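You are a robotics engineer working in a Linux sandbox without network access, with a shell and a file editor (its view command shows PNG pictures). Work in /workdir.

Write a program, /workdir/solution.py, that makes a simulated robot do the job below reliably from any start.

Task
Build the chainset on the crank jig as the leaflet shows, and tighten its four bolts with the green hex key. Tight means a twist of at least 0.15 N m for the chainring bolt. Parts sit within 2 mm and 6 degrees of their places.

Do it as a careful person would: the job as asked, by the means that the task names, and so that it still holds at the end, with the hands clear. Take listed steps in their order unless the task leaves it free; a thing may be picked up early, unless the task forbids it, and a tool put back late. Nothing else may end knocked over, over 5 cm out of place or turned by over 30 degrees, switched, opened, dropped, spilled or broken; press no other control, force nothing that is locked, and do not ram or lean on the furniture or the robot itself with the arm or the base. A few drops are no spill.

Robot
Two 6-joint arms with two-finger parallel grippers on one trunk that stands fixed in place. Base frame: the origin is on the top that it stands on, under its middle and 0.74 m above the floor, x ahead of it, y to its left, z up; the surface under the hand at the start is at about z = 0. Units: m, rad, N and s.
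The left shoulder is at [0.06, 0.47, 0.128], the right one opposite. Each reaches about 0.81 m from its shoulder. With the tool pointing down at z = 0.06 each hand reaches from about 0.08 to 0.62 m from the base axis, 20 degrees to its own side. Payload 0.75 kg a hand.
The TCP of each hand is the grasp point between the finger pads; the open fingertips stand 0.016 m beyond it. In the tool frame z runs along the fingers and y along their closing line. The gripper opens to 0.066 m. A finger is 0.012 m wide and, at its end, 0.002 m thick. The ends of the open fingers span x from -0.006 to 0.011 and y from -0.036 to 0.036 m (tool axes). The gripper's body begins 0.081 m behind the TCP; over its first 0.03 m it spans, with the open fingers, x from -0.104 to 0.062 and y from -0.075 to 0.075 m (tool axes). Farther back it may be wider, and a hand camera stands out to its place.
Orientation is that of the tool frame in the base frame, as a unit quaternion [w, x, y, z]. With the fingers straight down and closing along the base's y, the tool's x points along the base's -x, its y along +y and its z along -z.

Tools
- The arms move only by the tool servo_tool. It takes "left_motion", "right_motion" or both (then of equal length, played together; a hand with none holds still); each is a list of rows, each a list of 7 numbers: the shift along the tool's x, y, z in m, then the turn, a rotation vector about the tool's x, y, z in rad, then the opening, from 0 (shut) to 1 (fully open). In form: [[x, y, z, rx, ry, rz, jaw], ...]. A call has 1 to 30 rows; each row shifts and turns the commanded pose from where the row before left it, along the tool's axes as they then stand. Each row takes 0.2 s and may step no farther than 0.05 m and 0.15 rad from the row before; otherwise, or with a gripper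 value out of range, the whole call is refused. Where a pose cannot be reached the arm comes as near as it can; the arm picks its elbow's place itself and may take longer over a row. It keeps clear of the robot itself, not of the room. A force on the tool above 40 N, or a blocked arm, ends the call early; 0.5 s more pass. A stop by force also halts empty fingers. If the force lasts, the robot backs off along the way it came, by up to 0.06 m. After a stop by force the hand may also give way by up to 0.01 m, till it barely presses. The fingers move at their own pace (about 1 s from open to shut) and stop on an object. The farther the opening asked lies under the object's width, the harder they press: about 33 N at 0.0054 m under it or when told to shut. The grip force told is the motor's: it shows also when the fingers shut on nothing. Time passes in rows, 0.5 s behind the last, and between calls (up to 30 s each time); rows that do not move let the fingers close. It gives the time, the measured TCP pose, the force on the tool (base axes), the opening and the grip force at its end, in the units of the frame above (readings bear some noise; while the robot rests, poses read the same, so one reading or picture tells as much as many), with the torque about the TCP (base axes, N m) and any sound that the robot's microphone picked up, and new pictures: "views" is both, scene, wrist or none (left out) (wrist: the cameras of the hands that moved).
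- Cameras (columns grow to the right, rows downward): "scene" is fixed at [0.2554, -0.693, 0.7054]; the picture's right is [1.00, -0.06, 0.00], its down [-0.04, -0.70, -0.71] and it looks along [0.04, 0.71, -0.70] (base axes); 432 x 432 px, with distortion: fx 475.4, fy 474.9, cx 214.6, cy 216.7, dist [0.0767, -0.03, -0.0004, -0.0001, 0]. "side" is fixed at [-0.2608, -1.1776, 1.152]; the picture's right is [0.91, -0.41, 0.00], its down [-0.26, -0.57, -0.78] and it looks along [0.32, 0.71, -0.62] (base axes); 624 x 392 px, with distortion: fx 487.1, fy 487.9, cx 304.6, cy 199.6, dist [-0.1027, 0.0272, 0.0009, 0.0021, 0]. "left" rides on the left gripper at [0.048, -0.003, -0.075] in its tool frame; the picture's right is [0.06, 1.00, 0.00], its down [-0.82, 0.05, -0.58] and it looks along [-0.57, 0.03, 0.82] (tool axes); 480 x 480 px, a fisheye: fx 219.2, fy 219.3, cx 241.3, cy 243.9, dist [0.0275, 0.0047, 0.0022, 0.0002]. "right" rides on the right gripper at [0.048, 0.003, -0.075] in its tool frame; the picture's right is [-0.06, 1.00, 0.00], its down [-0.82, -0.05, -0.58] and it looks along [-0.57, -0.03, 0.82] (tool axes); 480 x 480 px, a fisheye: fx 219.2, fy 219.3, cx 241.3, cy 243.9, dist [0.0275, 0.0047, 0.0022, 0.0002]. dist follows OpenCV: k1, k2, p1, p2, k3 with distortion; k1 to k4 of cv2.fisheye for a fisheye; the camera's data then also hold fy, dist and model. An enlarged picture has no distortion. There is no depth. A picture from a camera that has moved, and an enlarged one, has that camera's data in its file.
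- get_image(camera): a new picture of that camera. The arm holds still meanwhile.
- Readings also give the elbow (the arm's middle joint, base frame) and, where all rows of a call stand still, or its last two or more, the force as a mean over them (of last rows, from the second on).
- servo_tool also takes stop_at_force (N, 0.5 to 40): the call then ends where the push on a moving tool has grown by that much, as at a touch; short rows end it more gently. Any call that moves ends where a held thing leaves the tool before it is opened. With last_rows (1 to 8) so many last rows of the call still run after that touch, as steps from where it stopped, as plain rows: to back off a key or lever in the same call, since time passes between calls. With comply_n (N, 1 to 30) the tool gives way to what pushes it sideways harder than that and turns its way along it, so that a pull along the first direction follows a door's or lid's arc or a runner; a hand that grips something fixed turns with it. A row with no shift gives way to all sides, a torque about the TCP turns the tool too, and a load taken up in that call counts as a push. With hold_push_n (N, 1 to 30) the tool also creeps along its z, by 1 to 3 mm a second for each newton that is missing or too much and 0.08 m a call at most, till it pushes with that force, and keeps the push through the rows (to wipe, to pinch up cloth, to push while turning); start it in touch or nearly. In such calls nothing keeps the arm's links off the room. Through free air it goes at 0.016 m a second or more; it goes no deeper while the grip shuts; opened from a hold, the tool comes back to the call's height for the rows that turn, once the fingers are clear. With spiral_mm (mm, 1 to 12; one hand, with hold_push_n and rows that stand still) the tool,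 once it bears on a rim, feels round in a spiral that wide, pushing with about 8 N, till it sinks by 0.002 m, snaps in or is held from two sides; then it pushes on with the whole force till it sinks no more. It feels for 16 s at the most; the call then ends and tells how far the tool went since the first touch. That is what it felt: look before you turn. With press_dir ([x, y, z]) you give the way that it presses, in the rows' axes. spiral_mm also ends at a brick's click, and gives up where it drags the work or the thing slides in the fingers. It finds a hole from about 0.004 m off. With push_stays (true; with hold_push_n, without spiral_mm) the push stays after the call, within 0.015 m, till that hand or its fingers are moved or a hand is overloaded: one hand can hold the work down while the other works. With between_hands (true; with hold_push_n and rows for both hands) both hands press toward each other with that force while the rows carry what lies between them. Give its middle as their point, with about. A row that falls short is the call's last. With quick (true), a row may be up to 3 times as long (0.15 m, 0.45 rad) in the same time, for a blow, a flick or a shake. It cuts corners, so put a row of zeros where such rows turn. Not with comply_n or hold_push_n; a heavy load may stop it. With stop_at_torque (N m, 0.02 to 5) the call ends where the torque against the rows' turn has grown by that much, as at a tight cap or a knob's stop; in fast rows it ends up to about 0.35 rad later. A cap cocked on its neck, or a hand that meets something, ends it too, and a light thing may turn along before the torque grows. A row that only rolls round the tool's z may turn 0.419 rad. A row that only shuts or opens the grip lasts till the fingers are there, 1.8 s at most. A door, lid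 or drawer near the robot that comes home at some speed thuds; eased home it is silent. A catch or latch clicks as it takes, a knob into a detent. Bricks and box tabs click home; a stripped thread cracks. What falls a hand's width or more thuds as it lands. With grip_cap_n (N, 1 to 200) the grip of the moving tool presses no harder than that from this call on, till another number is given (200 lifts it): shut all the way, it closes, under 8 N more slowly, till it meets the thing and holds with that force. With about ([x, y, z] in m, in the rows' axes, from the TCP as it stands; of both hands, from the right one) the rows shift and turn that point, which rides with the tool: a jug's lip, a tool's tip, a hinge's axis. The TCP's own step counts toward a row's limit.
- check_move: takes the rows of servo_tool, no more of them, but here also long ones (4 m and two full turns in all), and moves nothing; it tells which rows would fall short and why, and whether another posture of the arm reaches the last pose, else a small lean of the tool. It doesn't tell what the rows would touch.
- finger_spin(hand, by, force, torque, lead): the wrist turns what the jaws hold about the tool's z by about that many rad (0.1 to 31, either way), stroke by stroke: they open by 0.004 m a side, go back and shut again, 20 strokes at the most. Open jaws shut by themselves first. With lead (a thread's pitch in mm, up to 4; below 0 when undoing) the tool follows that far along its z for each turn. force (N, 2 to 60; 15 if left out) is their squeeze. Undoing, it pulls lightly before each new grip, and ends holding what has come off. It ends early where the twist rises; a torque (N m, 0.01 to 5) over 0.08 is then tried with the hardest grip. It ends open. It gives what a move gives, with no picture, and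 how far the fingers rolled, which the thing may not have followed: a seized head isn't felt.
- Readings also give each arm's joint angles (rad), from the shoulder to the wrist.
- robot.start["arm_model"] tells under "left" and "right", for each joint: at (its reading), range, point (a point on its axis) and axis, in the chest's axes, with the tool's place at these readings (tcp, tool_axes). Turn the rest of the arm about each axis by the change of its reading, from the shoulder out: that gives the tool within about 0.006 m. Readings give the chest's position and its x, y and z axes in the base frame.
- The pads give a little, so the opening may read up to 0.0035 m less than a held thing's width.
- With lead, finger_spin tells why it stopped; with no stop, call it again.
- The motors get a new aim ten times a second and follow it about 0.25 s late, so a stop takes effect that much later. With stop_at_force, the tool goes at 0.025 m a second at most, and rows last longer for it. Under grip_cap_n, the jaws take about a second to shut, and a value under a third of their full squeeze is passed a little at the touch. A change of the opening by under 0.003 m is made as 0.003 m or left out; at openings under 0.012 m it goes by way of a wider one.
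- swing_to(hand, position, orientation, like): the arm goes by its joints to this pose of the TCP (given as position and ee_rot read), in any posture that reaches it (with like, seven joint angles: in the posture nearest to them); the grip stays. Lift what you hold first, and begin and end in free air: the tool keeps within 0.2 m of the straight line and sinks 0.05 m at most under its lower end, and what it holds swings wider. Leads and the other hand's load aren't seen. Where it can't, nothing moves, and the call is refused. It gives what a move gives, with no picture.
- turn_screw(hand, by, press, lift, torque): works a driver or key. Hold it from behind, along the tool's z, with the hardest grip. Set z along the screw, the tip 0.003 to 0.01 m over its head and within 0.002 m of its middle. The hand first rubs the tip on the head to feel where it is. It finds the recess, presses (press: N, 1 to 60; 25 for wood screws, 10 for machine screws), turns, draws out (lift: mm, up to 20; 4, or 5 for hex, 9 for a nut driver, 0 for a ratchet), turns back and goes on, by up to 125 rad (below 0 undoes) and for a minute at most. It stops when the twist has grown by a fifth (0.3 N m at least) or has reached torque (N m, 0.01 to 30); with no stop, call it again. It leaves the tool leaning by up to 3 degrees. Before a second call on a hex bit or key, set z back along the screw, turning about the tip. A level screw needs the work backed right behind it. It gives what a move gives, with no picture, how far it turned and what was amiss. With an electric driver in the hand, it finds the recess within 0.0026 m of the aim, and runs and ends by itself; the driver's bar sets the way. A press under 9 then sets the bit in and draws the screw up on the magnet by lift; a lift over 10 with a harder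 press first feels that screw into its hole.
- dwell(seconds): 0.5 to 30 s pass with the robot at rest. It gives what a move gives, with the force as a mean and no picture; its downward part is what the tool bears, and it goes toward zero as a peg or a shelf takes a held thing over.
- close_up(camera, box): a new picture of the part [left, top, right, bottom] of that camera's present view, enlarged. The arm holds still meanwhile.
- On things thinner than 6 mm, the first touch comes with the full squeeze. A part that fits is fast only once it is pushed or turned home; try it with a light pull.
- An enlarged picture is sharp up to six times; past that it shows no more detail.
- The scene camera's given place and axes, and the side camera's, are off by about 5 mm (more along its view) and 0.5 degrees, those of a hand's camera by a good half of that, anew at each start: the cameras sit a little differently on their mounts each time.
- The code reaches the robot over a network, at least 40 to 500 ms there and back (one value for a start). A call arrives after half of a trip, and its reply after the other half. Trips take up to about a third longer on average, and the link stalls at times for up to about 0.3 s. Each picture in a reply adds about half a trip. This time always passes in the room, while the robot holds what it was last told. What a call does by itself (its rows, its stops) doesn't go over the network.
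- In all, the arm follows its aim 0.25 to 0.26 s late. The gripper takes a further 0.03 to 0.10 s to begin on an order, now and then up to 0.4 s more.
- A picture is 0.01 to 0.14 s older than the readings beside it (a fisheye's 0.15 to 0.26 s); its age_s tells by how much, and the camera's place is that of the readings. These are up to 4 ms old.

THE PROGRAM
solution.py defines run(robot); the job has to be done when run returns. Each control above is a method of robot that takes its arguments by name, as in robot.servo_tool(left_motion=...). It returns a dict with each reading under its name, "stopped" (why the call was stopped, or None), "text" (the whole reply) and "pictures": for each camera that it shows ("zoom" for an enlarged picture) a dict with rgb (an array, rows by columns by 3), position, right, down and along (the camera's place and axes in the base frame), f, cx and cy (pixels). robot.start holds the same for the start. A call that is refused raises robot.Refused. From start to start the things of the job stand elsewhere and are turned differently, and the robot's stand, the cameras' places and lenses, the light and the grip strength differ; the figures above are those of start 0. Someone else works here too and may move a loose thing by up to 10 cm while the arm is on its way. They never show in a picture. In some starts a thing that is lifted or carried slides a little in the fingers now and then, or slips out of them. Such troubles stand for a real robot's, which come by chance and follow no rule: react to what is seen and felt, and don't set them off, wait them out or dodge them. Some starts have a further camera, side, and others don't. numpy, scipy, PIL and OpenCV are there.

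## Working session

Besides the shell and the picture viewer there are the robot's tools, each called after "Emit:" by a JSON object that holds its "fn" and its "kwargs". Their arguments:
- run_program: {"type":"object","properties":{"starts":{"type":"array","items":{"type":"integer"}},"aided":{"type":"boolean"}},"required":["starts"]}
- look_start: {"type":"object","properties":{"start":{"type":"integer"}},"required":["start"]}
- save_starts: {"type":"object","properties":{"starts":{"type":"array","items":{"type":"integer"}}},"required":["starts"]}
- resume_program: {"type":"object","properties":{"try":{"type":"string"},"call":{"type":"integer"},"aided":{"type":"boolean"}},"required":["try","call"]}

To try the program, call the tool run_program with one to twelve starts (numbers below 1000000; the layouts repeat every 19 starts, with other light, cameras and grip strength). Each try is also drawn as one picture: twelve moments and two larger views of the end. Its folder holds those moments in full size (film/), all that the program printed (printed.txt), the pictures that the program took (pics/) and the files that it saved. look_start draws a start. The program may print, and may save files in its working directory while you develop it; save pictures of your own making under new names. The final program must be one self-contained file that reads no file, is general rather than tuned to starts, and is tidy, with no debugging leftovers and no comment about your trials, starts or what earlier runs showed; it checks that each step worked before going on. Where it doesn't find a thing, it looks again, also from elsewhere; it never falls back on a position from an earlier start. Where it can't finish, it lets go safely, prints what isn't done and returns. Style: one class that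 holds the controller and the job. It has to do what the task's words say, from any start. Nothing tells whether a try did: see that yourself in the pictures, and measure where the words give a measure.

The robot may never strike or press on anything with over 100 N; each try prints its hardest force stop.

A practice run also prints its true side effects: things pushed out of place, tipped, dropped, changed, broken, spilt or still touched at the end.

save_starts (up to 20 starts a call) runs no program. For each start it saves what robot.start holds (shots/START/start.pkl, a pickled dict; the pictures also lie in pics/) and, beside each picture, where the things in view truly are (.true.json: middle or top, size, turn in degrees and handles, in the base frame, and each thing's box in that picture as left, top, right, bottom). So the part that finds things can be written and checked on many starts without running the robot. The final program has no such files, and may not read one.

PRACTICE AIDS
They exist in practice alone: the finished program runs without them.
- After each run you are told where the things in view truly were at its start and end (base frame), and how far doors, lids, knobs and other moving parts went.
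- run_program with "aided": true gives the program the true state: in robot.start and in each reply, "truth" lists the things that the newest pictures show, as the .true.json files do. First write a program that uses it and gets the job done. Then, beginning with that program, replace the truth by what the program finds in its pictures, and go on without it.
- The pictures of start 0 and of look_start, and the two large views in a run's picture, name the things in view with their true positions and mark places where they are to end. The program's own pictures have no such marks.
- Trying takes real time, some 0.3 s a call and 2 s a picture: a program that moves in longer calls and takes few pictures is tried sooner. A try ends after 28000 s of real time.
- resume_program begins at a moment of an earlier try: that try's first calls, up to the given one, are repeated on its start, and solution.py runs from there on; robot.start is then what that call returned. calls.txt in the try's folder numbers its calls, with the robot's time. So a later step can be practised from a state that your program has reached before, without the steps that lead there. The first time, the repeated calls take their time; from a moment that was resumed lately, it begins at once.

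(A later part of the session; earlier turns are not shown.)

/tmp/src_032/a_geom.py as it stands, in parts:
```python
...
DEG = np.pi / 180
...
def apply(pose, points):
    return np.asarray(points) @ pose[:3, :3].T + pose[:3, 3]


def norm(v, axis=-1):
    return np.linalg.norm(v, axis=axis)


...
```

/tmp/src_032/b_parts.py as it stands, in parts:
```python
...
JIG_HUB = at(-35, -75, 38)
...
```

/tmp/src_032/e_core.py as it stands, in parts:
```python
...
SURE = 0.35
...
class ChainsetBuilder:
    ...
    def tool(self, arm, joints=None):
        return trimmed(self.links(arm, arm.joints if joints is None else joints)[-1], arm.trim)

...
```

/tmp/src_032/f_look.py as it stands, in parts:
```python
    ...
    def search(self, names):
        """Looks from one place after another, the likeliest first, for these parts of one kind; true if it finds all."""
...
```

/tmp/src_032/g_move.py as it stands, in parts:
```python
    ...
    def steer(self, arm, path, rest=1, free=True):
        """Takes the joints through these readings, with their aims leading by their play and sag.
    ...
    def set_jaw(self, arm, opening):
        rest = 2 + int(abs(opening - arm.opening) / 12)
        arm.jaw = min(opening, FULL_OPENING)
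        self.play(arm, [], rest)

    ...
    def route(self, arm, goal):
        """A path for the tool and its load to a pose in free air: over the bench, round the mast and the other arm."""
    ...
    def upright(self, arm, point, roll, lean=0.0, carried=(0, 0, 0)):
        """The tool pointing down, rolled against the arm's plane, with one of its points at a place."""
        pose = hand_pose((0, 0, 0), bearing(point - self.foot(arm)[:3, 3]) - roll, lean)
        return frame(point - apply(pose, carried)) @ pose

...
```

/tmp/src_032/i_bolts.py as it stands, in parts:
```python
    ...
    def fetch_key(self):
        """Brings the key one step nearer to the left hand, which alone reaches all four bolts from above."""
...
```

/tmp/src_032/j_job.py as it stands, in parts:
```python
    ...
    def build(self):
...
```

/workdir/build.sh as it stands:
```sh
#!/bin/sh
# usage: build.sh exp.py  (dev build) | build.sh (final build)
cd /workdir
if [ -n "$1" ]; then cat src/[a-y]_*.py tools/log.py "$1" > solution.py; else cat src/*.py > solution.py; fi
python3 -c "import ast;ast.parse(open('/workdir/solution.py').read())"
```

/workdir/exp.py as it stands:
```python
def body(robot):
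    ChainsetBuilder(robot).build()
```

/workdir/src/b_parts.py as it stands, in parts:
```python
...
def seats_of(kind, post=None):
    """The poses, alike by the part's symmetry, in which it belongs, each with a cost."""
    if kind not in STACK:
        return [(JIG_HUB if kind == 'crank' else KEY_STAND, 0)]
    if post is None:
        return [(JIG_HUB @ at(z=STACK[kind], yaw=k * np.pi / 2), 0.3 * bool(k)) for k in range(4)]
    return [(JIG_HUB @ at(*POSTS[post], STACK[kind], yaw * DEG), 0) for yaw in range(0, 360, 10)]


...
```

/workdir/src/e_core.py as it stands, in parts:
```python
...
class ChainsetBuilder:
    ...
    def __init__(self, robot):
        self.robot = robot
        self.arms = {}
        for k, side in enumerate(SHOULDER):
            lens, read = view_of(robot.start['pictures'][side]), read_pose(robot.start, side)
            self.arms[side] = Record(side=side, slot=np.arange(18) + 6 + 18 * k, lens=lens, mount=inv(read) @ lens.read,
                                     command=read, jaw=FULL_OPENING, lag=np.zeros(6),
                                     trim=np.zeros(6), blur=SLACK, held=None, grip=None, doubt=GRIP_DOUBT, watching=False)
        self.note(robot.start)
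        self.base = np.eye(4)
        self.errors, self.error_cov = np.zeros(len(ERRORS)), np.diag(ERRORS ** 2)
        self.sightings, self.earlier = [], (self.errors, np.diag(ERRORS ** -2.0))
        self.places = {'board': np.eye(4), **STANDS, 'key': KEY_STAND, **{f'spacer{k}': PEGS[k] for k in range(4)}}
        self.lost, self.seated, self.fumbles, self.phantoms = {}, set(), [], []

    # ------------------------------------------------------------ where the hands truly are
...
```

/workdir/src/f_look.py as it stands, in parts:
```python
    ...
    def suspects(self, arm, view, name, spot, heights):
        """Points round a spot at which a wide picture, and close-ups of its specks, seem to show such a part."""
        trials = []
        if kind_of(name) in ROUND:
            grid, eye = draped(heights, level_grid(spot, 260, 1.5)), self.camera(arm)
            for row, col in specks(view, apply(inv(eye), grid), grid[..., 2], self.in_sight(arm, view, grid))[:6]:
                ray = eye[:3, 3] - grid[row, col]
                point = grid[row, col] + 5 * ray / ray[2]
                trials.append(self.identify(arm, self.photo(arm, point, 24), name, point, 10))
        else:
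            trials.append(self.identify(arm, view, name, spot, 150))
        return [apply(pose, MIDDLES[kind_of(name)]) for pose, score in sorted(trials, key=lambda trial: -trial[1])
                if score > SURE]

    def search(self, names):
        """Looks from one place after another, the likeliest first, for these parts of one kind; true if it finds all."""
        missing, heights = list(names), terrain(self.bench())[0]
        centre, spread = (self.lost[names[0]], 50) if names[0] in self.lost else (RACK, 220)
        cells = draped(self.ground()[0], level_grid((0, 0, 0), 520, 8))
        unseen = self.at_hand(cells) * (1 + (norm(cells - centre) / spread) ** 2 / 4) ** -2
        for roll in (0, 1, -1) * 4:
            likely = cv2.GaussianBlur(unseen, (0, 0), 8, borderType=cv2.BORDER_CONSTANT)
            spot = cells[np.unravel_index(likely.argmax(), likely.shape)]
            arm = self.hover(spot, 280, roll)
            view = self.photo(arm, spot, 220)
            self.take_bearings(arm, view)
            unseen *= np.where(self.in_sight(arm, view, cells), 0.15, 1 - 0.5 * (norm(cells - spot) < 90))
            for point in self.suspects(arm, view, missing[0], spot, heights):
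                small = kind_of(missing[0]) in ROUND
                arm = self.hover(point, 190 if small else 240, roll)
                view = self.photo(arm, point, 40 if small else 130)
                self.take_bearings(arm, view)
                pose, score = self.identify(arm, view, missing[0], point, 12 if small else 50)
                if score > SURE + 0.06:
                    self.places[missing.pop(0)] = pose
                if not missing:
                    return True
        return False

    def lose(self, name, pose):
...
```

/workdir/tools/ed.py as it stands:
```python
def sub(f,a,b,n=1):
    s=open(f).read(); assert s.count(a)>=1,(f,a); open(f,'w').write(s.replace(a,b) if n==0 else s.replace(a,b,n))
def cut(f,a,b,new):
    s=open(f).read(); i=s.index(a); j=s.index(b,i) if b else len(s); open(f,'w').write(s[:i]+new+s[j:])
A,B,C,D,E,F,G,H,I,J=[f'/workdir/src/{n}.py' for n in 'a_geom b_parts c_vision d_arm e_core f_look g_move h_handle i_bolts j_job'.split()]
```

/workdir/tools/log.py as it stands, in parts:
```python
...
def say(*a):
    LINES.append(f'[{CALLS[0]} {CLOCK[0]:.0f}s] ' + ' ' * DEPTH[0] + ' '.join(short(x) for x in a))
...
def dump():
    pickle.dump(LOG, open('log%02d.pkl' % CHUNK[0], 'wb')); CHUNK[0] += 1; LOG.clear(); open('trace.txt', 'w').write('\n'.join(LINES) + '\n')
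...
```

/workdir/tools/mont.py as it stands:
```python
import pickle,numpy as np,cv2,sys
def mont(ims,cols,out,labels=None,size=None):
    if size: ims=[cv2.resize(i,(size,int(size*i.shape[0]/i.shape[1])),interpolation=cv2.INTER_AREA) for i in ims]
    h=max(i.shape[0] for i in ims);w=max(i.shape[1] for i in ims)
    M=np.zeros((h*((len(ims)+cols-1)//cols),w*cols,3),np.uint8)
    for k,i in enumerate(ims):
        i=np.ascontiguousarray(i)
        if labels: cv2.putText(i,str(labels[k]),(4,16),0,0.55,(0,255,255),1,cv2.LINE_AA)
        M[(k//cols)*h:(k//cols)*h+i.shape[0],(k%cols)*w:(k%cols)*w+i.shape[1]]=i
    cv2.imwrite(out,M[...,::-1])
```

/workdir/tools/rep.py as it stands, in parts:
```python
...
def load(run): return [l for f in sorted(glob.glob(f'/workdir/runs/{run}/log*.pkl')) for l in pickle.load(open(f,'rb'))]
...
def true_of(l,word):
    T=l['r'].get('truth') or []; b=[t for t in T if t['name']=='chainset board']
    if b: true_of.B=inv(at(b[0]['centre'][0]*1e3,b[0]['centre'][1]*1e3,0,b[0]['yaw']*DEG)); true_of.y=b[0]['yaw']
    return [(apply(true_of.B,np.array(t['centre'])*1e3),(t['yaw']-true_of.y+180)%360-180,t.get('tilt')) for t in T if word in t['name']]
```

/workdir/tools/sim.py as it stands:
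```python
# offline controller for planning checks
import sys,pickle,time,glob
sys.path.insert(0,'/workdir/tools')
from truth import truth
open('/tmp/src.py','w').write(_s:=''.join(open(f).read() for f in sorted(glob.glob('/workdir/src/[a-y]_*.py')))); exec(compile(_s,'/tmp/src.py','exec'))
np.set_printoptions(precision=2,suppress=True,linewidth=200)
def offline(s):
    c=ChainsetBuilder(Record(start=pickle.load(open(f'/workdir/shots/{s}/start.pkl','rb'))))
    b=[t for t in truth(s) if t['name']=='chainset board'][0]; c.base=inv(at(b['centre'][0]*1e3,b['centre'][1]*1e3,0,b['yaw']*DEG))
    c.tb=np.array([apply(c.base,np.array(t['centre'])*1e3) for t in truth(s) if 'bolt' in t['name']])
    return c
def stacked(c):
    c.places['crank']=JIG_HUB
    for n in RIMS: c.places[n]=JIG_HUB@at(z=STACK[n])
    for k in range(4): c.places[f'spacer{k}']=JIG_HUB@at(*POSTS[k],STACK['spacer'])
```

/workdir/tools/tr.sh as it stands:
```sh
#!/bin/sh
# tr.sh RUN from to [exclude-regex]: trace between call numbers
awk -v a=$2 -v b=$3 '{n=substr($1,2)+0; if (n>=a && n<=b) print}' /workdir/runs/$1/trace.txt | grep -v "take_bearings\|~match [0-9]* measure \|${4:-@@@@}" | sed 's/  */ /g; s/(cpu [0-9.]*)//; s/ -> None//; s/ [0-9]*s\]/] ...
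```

```bash
cd /workdir; mkdir -p keep; cp -r src keep/src_032; cat > tools/sum.sh <<'EOF'
#!/bin/sh
for d in /workdir/runs/$1_start*; do f=$d/trace.txt; echo "$(basename $d) threadF $(grep -c '=thread False' $f) fitF $(grep -c '=fit_on False' $f) lay $(grep -c '>lay_down' $f) search $(grep -c '>search' $f) hand $(grep -c '>hand_over' $f) tighten $(grep -c '>tighten' $f) seatF $(grep -c 'check_seat.*-> False' $f) $(grep 'MISHAP\|HALT' $f | sed 's/  */ /g; s/ [0-9]*s\]/]/' | cut -c1-70 | head -5 | tr '\n' ';')"; done
EOF
chmod +x tools/sum.sh; tools/sum.sh 032
```

```text
032_start10 threadF 1 fitF 0 lay 1 search 1 hand 2 tighten 7 seatF 0 
032_start14 threadF 0 fitF 0 lay 3 search 1 hand 2 tighten 7 seatF 0 
032_start43 threadF 0 fitF 0 lay 2 search 1 hand 2 tighten 9 seatF 0 
032_start49 threadF 0 fitF 0 lay 2 search 1 hand 2 tighten 9 seatF 0 
032_start50 threadF 0 fitF 0 lay 2 search 1 hand 2 tighten 8 seatF 0 [285] MISHAP the fingers missed bolt0 in take;
032_start51 threadF 0 fitF 0 lay 3 search 1 hand 2 tighten 7 seatF 0 [414] HALT servo_tool stopped in row 5 (left hand): the held thing lef;[414] MISHAP the left arm did not finish a move in twist;
032_start55 threadF 0 fitF 0 lay 1 search 1 hand 2 tighten 7 seatF 0 
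032_start58 threadF 0 fitF 0 lay 0 search 1 hand 2 tighten 9 seatF 0 
032_start59 threadF 0 fitF 0 lay 2 search 1 hand 2 tighten 8 seatF 0 [528] MISHAP bolt1 lies badly in the fingers in approach;
032_start60 threadF 0 fitF 0 lay 1 search 1 hand 2 tighten 6 seatF 0 
032_start63 threadF 2 fitF 0 lay 0 search 2 hand 2 tighten 9 seatF 0 [337] MISHAP bolt2 is no longer where it was in take;
032_start66 threadF 1 fitF 0 lay 2 search 1 hand 4 tighten 13 seatF 0 
```

```bash
cd /workdir; tools/tr.sh 032_start50 274 305 '~match\|measure ' | cut -c1-150; echo; tools/tr.sh 032_start51 408 424 '~match\|measure '| cut -c1-150;  echo; tools/tr.sh 032_start59 518 534 '~match\|measure '| cut -c1-150
```

```text
[274] travel left <-390.3 -7.6 218.8 y-84 t179.9> 
[276] travel right <316.5 -152.1 71.2 y29 t165.0> 
[277] identify right pic277 bolt0 [ 324.46 -147.68 18.62] 7.50 -> (<333.9 -142.4 18.8 y-151 t89.3> 0.47) 
[279] identify right pic279 bolt0 [ 324.22 -147.66 18.92] 1.75 -> (<331.9 -141.5 16.0 y-150 t77.5> 0.42) 
[284] settle right False 4 [-0.96 0.99 8.06]
[284] sink right 0 [-0.74 0.94 8.85] F (-5.80 -8.30 18.90)
[285] jaw right 0 -> 7.70 F 28.90
[285] MISHAP the fingers missed bolt0 in take
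[285] >recover
[288] jaw right 13 -> 12.60 F 0.00
[289] >start_bolt bolt0
[289] plan bolt0 ((<-8.1 -48.1 69.0 y0 t0.0> 0) ..36) 4 -> pick(right bolt0 cost 3.75 w13 gap2.5 tool<309.9 -153.9 29.0 y30 t143.0>) 
[289] >take bolt0 pick(right bolt0 cost 3.75 w13 gap2.5 tool<309.9 -153.9 29.0 y30 t143.0>)
[290] travel right <309.9 -153.9 71.0 y30 t143.0> 
[291] identify right pic291 bolt0 [ 322.53 -146.78 18.36] 7.50 -> (<333.6 -141.2 18.4 y-159 t88.8> 0.53) 
[293] identify right pic293 bolt0 [ 323.35 -145.1 18.62] 1.75 -> (<333.9 -141.1 18.6 y-159 t88.8> 0.58) 
[298] settle right False 4 [-2.91 -1.68 4.57]
[299] sink right 1 [-0.54 -2.06 1.11] F (-5.70 0.50 9.70)
[300] jaw right 0 -> 11.50 F 29.00
[302] grip right bolt0 [ 14.76 -0.06 24.5 0.12 -128.26 0.17]
[302] check_load right <334.5 -141.0 43.4 y-160 t88.9> -> <334.3 -141.0 43.4 y-160 t88.8> 
[302] =start_bolt False
[302] >start_bolt bolt0
[302] >fit_on right ((<-8.1 -48.1 69.0 y0 t0.0> 0) ..36)
[302] >approach right ((<-8.1 -48.1 69.0 y0 t0.0> 0) ..36) (0) 16
[303] travel right <1.4 -44.8 111.8 y-160 t128.3> 
[304] grip right bolt0 [ 14.62 -0.02 24.46 0.19 -128.33 0.28]
[304] check_load right <-8.1 -48.1 71.0 y-160 t0.0> -> <-5.8 -49.3 80.3 y-160 t0.7> 
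[304] =approach place(0.09 <-8.1 -48.1 69.0 y-160 t0.0> drop 0)

[408] jaw left 22 -> 22.30 F 0.10
[409] twist -5.50 torque -0.04 roll -2.72 <-8.4 -49.3 92.2 y6 t179.4>
[410] check_height left bolt0 -> (2.95 0.89) 
[411] settle left True 1 [0.29 0.68 0.74]
[412] jaw left 10 -> 11.00 F 7.40
[413] sink left 1 [3.07 0.49 4.16] F (-0.20 1.60 3.20)
[414] HALT servo_tool stopped in row 5 (left hand): the held thing left the tool; the commanded pose is now the measured one play<twist<start_bolt<per
[414] MISHAP the left arm did not finish a move in twist
[414] >recover
[416] jaw left 16.20 -> 16.10 F 0.10
[418] >start_bolt bolt0
[419] travel left <-8.1 -48.1 114.7 y7 t180.0> 
[420] check_height left bolt0 -> (3.02 -0.07) 
[422] check_height left bolt0 -> (3.01 0.01) 
[424] settle left True 2 [ 0.62 0.12 -0.35]

[518] identify right pic518 bolt1 [ 144.46 -180.07 6.96] 7.50 -> (<153.8 -174.3 7.1 y-143 t88.6> 0.39) 
[520] identify right pic520 bolt1 [ 145.03 -180.88 7.38] 1.75 -> (<153.8 -173.8 7.1 y-143 t89.3> 0.37) 
[522] settle right True 1 [-2.24 0.85 7.4 ]
[523] sink right 1 [-0.09 0.63 0.47] F (0.30 -1.20 1.10)
[524] jaw right 0 -> 13.30 F 29.70
[526] grip right bolt1 [ 17.36 0.11 15.69 -0.8 -105.26 -0.41]
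[526] check_load right <156.5 -179.1 30.8 y-166 t90.0> -> <157.4 -179.2 30.7 y-166 t90.6> 
[526] =start_bolt False
[526] >start_bolt bolt1
[526] >fit_on right ((<-61.9 -48.1 69.0 y0 t0.0> 0) ..36)
[526] >approach right ((<-61.9 -48.1 69.0 y0 t0.0> 0) ..36) (0) 16
[527] travel right <-55.3 -39.8 105.9 y-130 t105.3> 
[528] grip right bolt1 [ 11.77 -4.96 18.69 -8.88 -113.96 -21.39]
[528] check_load right <-61.9 -48.1 71.0 y-130 t0.0> -> <-67.3 -48.2 86.7 y-134 t20.2> 
[528] MISHAP bolt1 lies badly in the fingers in approach
[528] >recover
[531] >start_bolt bolt1
[531] >lay_down right ((<-108.4 22.9 18.5 y40 t90.0> 0.21) ..936)
[531] >approach right ((<-108.4 22.9 18.5 y40 t90.0> 0.21) ..936) (0 1 2.50) 14
[533] travel right <133.1 9.8 44.5 y-38 t154.0> 
[534] grip right bolt1 [ 13.85 -5.44 16.37 -13.97 -106.41 -21.03]
[534] check_load right <150.3 1.2 18.5 y160 t90.0> -> <151.4 2.7 35.3 y163 t96.3> 
```

```bash
cd /workdir; tools/tr.sh 032_start63 330 352 '~match\|measure ' | cut -c1-150; echo; grep ">hand_over\|tighten\|=thread" runs/032_start66/trace.txt | tail -48 | sed 's/  */ /g; s/ [0-9]*s\]/]/' | tr '\n' ' '; cat tools/st.py
```

```text
[330] twist -3.06 torque -0.03 roll -2.73 <-8.4 -50.1 87.8 y3 t179.1>
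[331] check_height left bolt0 -> (0.61 0.70) 
[332] =start_bolt True
[332] CHECKPOINT 14 starting bolt2
[332] >start_bolt bolt2
[332] plan bolt2 ((<-61.9 -101.9 69.0 y0 t0.0> 0) ..36) 4 -> pick(right bolt2 cost 3.33 w13 gap5.0 tool<390.5 -13.5 17.8 y49 t135.0>) 
[332] >take bolt2 pick(right bolt2 cost 3.33 w13 gap5.0 tool<390.5 -13.5 17.8 y49 t135.0>)
[334] travel left <-345.2 50.7 219.2 y-96 t179.9> 
[336] travel right <390.5 -13.5 59.8 y49 t135.0> 
[337] identify right pic337 bolt2 [384.8 -21.76 5.93] 7.50 -> (<367.0 -22.2 3.6 y-71 t71.7> 0.16) 
[337] MISHAP bolt2 is no longer where it was in take
[337] >recover
[340] >start_bolt bolt2
[340] >search (bolt2)
[342] travel right <385.4 15.6 199.5 y-75 t174.3> 
[342] hover [392. -24. 0.] 280 0 -> right 
[344] identify right pic344 bolt2 [437.18 53.61 5. ] 10 -> (<424.3 60.7 6.2 y-32 t89.9> 0.40) 
[345] identify right pic345 bolt2 [622.79 -5.31 5. ] 10 -> (<620.0 -1.9 5.0 y102 t91.2> 0.21) 
[346] identify right pic346 bolt2 [613.95 144.94 5. ] 10 -> (<619.9 121.2 8.7 y90 t89.9> 0.23) 
[347] identify right pic347 bolt2 [621.31 31.51 5. ] 10 -> (<623.7 53.6 4.7 y-109 t70.5> 0.21) 
[348] identify right pic348 bolt2 [622.79 58.03 5. ] 10 -> (<619.5 61.2 9.0 y89 t89.7> 0.23) 
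[349] identify right pic349 bolt2 [622.79 105.17 5. ] 10 -> (<619.5 89.1 8.9 y89 t89.6> 0.24) 
[350] travel right <432.8 94.9 109.5 y-84 t174.3> 
[350] hover [433.62 54.77 6.22] 190 0 -> right 
[351] identify right pic351 bolt2 [433.62 54.77 6.22] 12 -> (<424.6 60.5 5.9 y-34 t88.4> 0.41) 
[352] travel right <378.8 13.8 199.5 y-127 t174.3> 
[352] hover [352. -16. 115.] 280 1 -> right 

[147] =thread True [174] =thread True [203] =thread True [227] =thread True [251] =thread True [281] =thread True [358] =thread True [448] =thread True [547] =thread True [599] CHECKPOINT 17 tightening bolt0 [599] >tighten bolt0 [611] >tighten bolt0 [611] >hand_over right [629] >tighten bolt0 [650] =thread True [677] =tighten False [677] >tighten bolt0 [699] =thread True [708] =tighten True [708] CHECKPOINT 18 tightening bolt2 [708] >tighten bolt2 [724] >hand_over left [741] >tighten bolt2 [741] >hand_over right [758] >tighten bolt2 [780] =thread True [806] =tighten False [806] >tighten bolt2 [833] =thread False [844] >tighten bolt2 [866] =thread True [876] =tighten True [876] CHECKPOINT 19 tightening bolt3 [876] >tighten bolt3 [898] =thread True [924] =tighten False [924] >tighten bolt3 [945] =thread True [955] =tighten True [955] CHECKPOINT 20 tightening bolt1 [955] >tighten bolt1 [978] =thread True [1008] =tighten False [1008] >tighten bolt1 [1033] =thread True [1046] =tighten True [1046] >hand_over left [1075] =thread True # st.py RUN from to: joint tracking (mrad): asked, miss, droop
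exec(open('/workdir/tools/rep.py').read())
L=load(sys.argv[1]); a,b=map(int,sys.argv[2:4]); f=lambda v:' '.join('%4.0f'%x for x in np.clip(v*1e3,-999,999)[:5])
for l in L:
    if a<=l['n']<=b:
        if l['kind']=='steer': print(l['n'],l['side'][0],l['by'][:6].ljust(6),'ask',f(l['goal']-l['q0']),'| miss',f(l['q']-l['goal']),'| droop',f(l['droop']),'| lag',f(l['lag'])[5:15])
        if l['kind']=='close_up' and l['kw']['camera']=='right':
            c,_=state(l); A=c.arms['left']
            if A.held=='key': print('   true',[(p.round(0),t) for p,y,t in true_of(l,'key')],'est',apply(c.tool(A)@A.grip,(0,0,51.5)).round(1))
    elif l['kind']=='close_up': true_of(l,'key')
```

```bash
cd /workdir; export OMP_NUM_THREADS=1; cat > tools/idstat.py <<'EOF'
exec(open('/workdir/tools/rep.py').read())
import re
rows=[]
for d in sorted(sum((glob.glob(f'/workdir/runs/{r}_start*') for r in sys.argv[1:]),[])):
    run=d.split('/')[-1]; L=load(run); pics={}
    for l in L:
        if l['kind']=='close_up':
            try: pics[l['n']]=(l['by'].split('<')[1],true_of(l,'bolt'))
            except AttributeError: pass
    for line in open(d+'/trace.txt'):
        m=re.search(r'identify \w+ pic(\d+) bolt\d .*-> \(<(\S+) (\S+) (\S+) y(\S+) t(\S+)> (\S+)\)',line)
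        if m and int(m[1]) in pics:
            x,y,z,yaw,t,s=map(float,m.groups()[1:]); mid=np.array([x,y,z])+11*np.array([np.sin(t*DEG)*np.cos(yaw*DEG),np.sin(t*DEG)*np.sin(yaw*DEG),np.cos(t*DEG)])
            by,T=pics[int(m[1])]; e=min([norm(mid-p) for p,_,_ in T]+[99])
            rows.append((run,int(m[1]),by,e,s,mid))
pickle.dump(rows,open('/tmp/idstat.pkl','wb'))
for by in ('suspects','search','look_at'):
    t=[r[4] for r in rows if r[2]==by and r[3]<5]; f=[r[4] for r in rows if r[2]==by and r[3]>=5]
    print(by,'true',len(t),np.percentile(t,[0,2,5,10,25,50]),'false',len(f),np.percentile(f or [0],[50,75,90,95,98,100]))
print('low true:',[(r[0][1:3]+'/'+r[0][9:],r[1],r[2][:3],r[4]) for r in rows if r[3]<5 and r[4]<.42])
print('high false:',[(r[0][1:3]+'/'+r[0][9:],r[1],r[2][:3],r[4],r[5].round().tolist()) for r in rows if r[3]>=5 and r[4]>.35])
EOF
python3 tools/idstat.py 032
```

```text
suspects true 49 [0.4  0.42 0.45 0.47 0.5  0.54] false 187 [0.21 0.24 0.28 0.31 0.34 0.57]
search true 49 [0.41 0.42 0.44 0.46 0.49 0.51] false 2 [0.33 0.4  0.44 0.46 0.46 0.47]
look_at true 153 [0.35 0.39 0.42 0.44 0.48 0.53] false 3 [0.39 0.41 0.42 0.43 0.43 0.43]
low true: [('32/50', 569, 'loo', 0.37), ('32/51', 332, 'loo', 0.35), ('32/59', 232, 'loo', 0.4), ('32/59', 518, 'loo', 0.39), ('32/59', 520, 'loo', 0.37), ('32/63', 344, 'sus', 0.4), ('32/63', 351, 'sea', 0.41), ('32/66', 531, 'loo', 0.41)]
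high false: [('32/50', 49, 'sus', 0.39, [-65.0, -115.0, 32.0]), ('32/51', 48, 'sus', 0.38, [-65.0, -115.0, 32.0]), ('32/55', 41, 'sea', 0.47, [383.0, -155.0, 6.0]), ('32/59', 23, 'sus', 0.57, [253.0, -183.0, 8.0]), ('32/59', 25, 'sus', 0.51, [144.0, -181.0, 7.0]), ('32/66', 259, 'loo', 0.43, [282.0, -184.0, 7.0]), ('32/66', 261, 'loo', 0.39, [282.0, -184.0, 8.0])]
```

```bash
cd /workdir; for f in runs/02[5-9]_*/trace.txt runs/03*/trace.txt; do grep -h "MISHAP" $f | sed 's/.*MISHAP //; s/[0-9]//g' | sort -u; done | sort | uniq -c | sort -rn; grep -h HALT runs/02[5-9]_*/trace.txt runs/03*/trace.txt | sed 's/.*): //; s/; the commanded.*one//; s/[0-9]//g' | cut -c1-130 | sort | uniq -c | sort -rn | head -20; ls runs/032_start63; cat runs/032_start63/printed.txt | head
```

```text
      9 the fingers missed bolt in take
      8 bolt has moved in take
      6 the right arm did not finish a move in travel
      6 bolt is no longer where it was in take
      5 the right arm did not finish a move in take
      2 bolt lies badly in the fingers in approach
      1 the right arm did not finish a move in sink
      1 the left arm did not finish a move in twist
      1 the left arm did not finish a move in travel
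      1 the left arm did not finish a move in recover
      1 the key sticks in tighten
      1 the fingers missed key in hand_over
      1 no hand can take the part where it lies in take
      1 no hand can take bolt where it lies in take
      1 key is no longer where it was in hand_over
      1 key has moved in take
      1 bolt cannot be found in start_bolt
      4 the held thing left the tool play<steer<steer<slide<take<advance
      3 the held thing left the tool play<steer<steer<travel<approach<fit_on
      1 the held thing left the tool play<twist<start_bolt<persist<persist<build
      1 the force on the tool passed its limit at  N (the readings are from after the stop) play<steer<steer<slide<take<advance
      1 the force on the tool passed its limit at  N (the readings are from after the stop) play<steer<steer<sink<pinch<take
      1 the force on the tool passed its limit at  N (the readings are from after the stop) (hand on the other arm) play<steer<steer<trave
calls.txt
ck_0019.pkl
ck_0052.pkl
ck_0076.pkl
ck_0098.pkl
ck_0124.pkl
ck_0146.pkl
ck_0169.pkl
ck_0192.pkl
ck_0215.pkl
ck_0241.pkl
ck_0332.pkl
ck_0443.pkl
ck_0536.pkl
ck_0614.pkl
ck_0695.pkl
ck_0731.pkl
ck_0774.pkl
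ck_0936.pkl
ck_0966.pkl
ck_0970.pkl
film
film.png
log00.pkl
log01.pkl
log02.pkl
log03.pkl
pics
printed.txt
solution.py
trace.txt
The chainset is built and its four bolts are tight.
real 3900 cpu 201 mishaps 1
```

View /workdir/runs/032_start66/film.png

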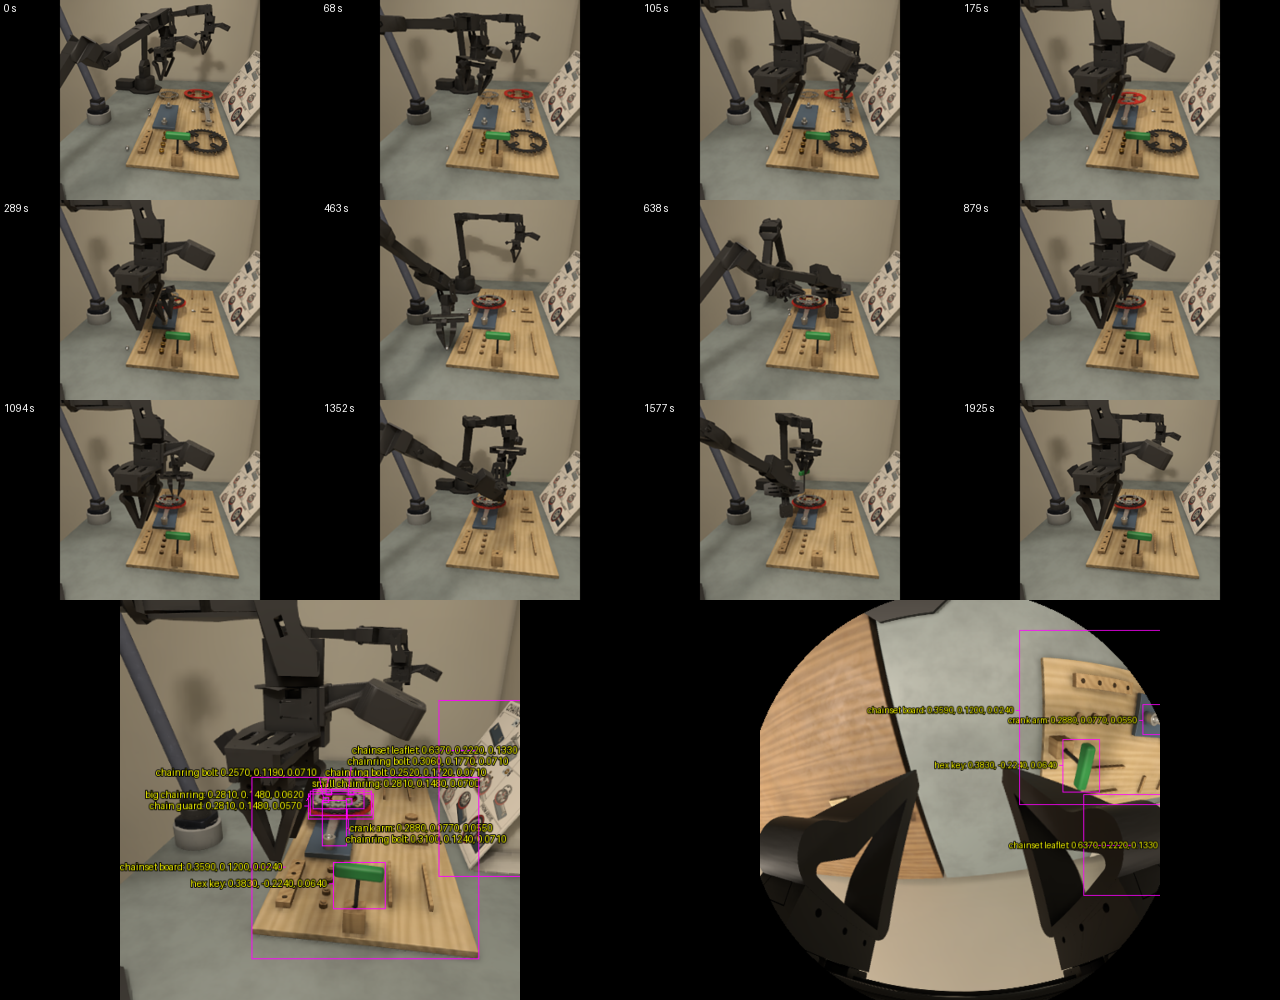

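```bash
cd /workdir; for f in runs/02[5-9]_*/trace.txt runs/03*/trace.txt; do awk -v f=$(basename $(dirname $f)) '/>take/{t=$4} /HALT.*held thing/{print f,$1,t}' $f; done; export OMP_NUM_THREADS=1; cat > /tmp/s1.py <<'EOF'
import re,glob,numpy as np
from scipy.spatial.transform import Rotation as R
for f in sorted(glob.glob('/workdir/runs/02[5-9]_*/trace.txt')+glob.glob('/workdir/runs/03*/trace.txt')):
    last=None; out=[]
    for l in open(f):
        if '>take' in l or '>hand_over' in l or 'jaw ' in l: last=None
        m=re.search(r'\[(\d+) .*grip (\w+) (\w+) \[(.*)\]',l)
        if m:
            v=np.array(m[4].split(),float)
            if last is not None and last[0]==m[3]:
                d=np.linalg.norm(v[:3]-last[1][:3]); a=np.degrees(np.arccos(np.clip(R.from_rotvec(v[3:],degrees=True).as_matrix()[:,2]@R.from_rotvec(last[1][3:],degrees=True).as_matrix()[:,2],-1,1)))
                if (d>2.5 or a>6) and m[3]!='key': out.append('%s %s %.0fmm %.0f°'%(m[1],m[3],d,a))
            last=(m[3],v)
    if out: print(f.split('/')[-2],'; '.join(out[:6]))
EOF
python3 /tmp/s1.py
```

```text
029_start10 [122 big
029_start10 [143 big
031_start10 [530 bolt3
031_start4 [55 crank
031_start40 [362 bolt2
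031_start40 [399 bolt2
031_start55 [310 bolt0
032_start51 [414 bolt0
025_start16 271 small 5mm 5°
025_start17 276 bolt0 3mm 1°; 377 bolt2 4mm 10°
025_start7 472 bolt2 7mm 16°
026_start1 124 big 3mm 2°; 503 bolt3 3mm 6°; 587 bolt1 4mm 1°
026_start10 158 big 6mm 1°; 169 big 3mm 2°; 505 bolt3 2mm 7°
026_start11 237 small 3mm 2°; 404 bolt2 7mm 16°
026_start2 415 bolt2 7mm 14°; 416 bolt2 4mm 8°
026_start6 86 guard 6mm 1°; 262 bolt0 3mm 1°
029_start10 291 small 4mm 2°
029_start15 134 big 8mm 3°
029_start18 406 bolt2 4mm 9°; 407 bolt2 4mm 9°; 411 bolt2 3mm 7°; 412 bolt2 3mm 8°; 488 bolt3 3mm 7°
029_start25 291 bolt0 4mm 8°; 298 bolt0 3mm 3°; 406 bolt2 5mm 1°
029_start27 277 small 4mm 5°
029_start28 64 crank 5mm 1°
029_start33 670 bolt1 4mm 8°
029_start4 110 guard 3mm 2°; 248 small 4mm 2°
031_start10 256 small 3mm 1°; 385 bolt2 8mm 5°; 391 bolt2 8mm 2°
031_start39 372 bolt2 5mm 8°; 378 bolt2 7mm 13°; 379 bolt2 6mm 17°; 382 bolt2 2mm 7°
031_start4 112 guard 8mm 3°; 265 small 3mm 3°; 429 bolt2 5mm 11°
031_start55 347 bolt0 4mm 1°; 351 bolt0 4mm 2°; 394 bolt0 3mm 2°; 486 bolt2 3mm 1°; 495 bolt2 4mm 0°; 499 bolt2 3mm 0°
032_start43 466 bolt3 8mm 9°; 467 bolt3 7mm 19°
032_start55 251 small 3mm 3°
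032_start59 528 bolt1 8mm 21°; 534 bolt1 3mm 7°
032_start60 248 small 3mm 3°
032_start66 269 bolt0 2mm 6°
```

```bash
cd /workdir; export OMP_NUM_THREADS=1; grep -h "HALT.*held thing" runs/02[5-9]_*/trace.txt runs/03*/trace.txt | sed 's/  */ /g' | cut -c1-60; for r in "031_start10 530" "031_start40 362" "031_start40 399" "031_start55 310"; do set -- $r; grep "^ *$2[ :.]" runs/$1/calls.txt | cut -c1-120; tools/tr.sh $1 $(($2-4)) $2 '~match\|measure \|>\|=' | cut -c1-110; done; cat > /tmp/e4.py <<'EOF'
exec(open('/workdir/tools/ed.py').read())
sub(B,"0.3 * bool(k))","3 * bool(k))")
sub(E,"        self.lost, self.seated, self.fumbles, self.phantoms = {}, set(), [], []\n","        self.lost, self.seated, self.fumbles, self.phantoms, self.leniency = {}, set(), [], [], 0.0\n")
sub(F,"                if score > SURE]","                if score > SURE - self.leniency / 2]")
sub(F,"""                if score > SURE + 0.06:
                    self.places[missing.pop(0)] = pose
                if not missing:
                    return True
        return False
""","""                if score > SURE + 0.06 - self.leniency:
                    self.places[missing.pop(0)], self.leniency = pose, 0.0
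                if not missing:
                    return True
            self.leniency = min(self.leniency + 0.004, 0.1)
        return False
""")
EOF
python3 /tmp/e4.py; python3 - <<'EOF'
import pickle
for s in (0,1,2,19,20):
    try: d=pickle.load(open(f'/workdir/shots/{s}/start.pkl','rb')); print(s,d['left_position'],d['right_position'])
    except Exception as e: print(e)
EOF
```

```text
[122 216s] HALT servo_tool stopped in row 4 (right hand): th
[143 247s] HALT servo_tool stopped in row 11 (right hand): t
[530 947s] HALT servo_tool stopped in row 3 (right hand): th
[55 144s] HALT servo_tool stopped in row 6 (right hand): the
[362 724s] HALT servo_tool stopped in row 3 (right hand): th
[399 800s] HALT servo_tool stopped in row 3 (right hand): th
[310 613s] HALT servo_tool stopped in row 5 (right hand): th
[414 822s] HALT servo_tool stopped in row 5 (left hand): the
530 947.4 s servo_tool
[527] settle right True 1 [-2.38 0.78 5.8 ]
[528] sink right 1 [0.08 1.9 0.53] F (-0.10 -1.60 1.10)
[530] HALT servo_tool stopped in row 3 (right hand): the held thing left the tool; the commanded pose is now t
[530] MISHAP the right arm did not finish a move in take
362 724.3 s servo_tool
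[359] settle right True 1 [-3.04 0.61 6.78]
[360] sink right 1 [ 0.32 -0.36 -0.71] F (0.40 -1.00 1.70)
[362] HALT servo_tool stopped in row 3 (right hand): the held thing left the tool; the commanded pose is now t
[362] MISHAP the right arm did not finish a move in take
399 800.1 s servo_tool
[396] settle right True 3 [-1.88 0.95 5.65]
[397] sink right 1 [1.04 0.23 0.15] F (0.20 -0.40 0.20)
[399] HALT servo_tool stopped in row 3 (right hand): the held thing left the tool; the commanded pose is now t
[399] MISHAP the right arm did not finish a move in take
310 613.2 s servo_tool
[308] sink right 6 [-0.29 0.31 3.56] F (1.40 -0.70 18.10)
[310] HALT servo_tool stopped in row 5 (right hand): the held thing left the tool; the commanded pose is now t
[310] MISHAP the right arm did not finish a move in take
0 [0.3208, 0.1508, 0.2268] [0.2782, -0.0829, 0.279]
1 [0.337, 0.112, 0.2644] [0.302, -0.1843, 0.2736]
2 [0.2833, 0.064, 0.2683] [0.309, -0.1732, 0.2951]
[Errno 2] No such file or directory: '/workdir/shots/19/start.pkl'
[Errno 2] No such file or directory: '/workdir/shots/20/start.pkl'
```

```bash
cd /workdir; export OMP_NUM_THREADS=1; python3 - <<'EOF'
import pickle
P=[pickle.load(open(f'/workdir/shots/{s}/start.pkl','rb'))['left_position'] for s in range(12)]
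open('/workdir/tools/exp_drop.py','w').write(f'STARTS = {P}\n'+'''
PLANS = [dict(crank=.45, guard=.3), dict(crank=.8, big=.25), dict(guard=.55, small=.3), dict(guard=.8), dict(big=.45), dict(big=.75), dict(small=.55), dict(small=.8),
         dict(spacer0=.3, spacer1=.55, spacer2=.4), dict(spacer0=.75, spacer2=.9), dict(key=('right', .5)), dict(key=('left', .5))]
def body(robot):
    plan = dict(PLANS[int(np.argmin(norm(np.array(STARTS) - robot.start['left_position'])))]); print(plan)
    K = ChainsetBuilder; _travel = K.travel; names = list(plan)
    def travel(self, arm, goal):
        f = plan.get(arm.held)
        if isinstance(f, tuple): f = f[1] if f[0] == arm.side else None
        if f is None: return _travel(self, arm, goal)
        del plan[arm.held]; path = self.route(arm, goal); a, b = self.tool(arm)[:2, 3], goal[:2, 3]
        k = int(np.argmin([abs(norm(self.tool(arm, j)[:2, 3] - a) / norm(b - a) - f) for j in path]))
        self.steer(arm, path[:k + 1]); self.set_jaw(arm, arm.opening + 14); self.set_jaw(arm, 0); say('DROPPED', arm.held, self.tool(arm) @ arm.grip)
        raise RuntimeError('dropped')
    K.travel = travel
    _steps = K.steps
    def steps(self):
        s = _steps(self)
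        if 'key' in names:
            left = self.arms['left']
            def get():
                if not left.held: return self.fetch_key()
                self.travel(left, self.upright(left, apply(JIG_HUB, (27, 27, 70)), .6, carried=left.grip[:3, 3])); return True
            return s[:1] + [('key', get), s[-2]]
        return s[:max(k for k, x in enumerate(s) if x[0] in ['fitting ' + n for n in names]) + 1]
    K.steps = steps
    K(robot).build()
''')
EOF
cp tools/exp_drop.py exp.py; ./build.sh exp.py
```

```text
(no output)
```

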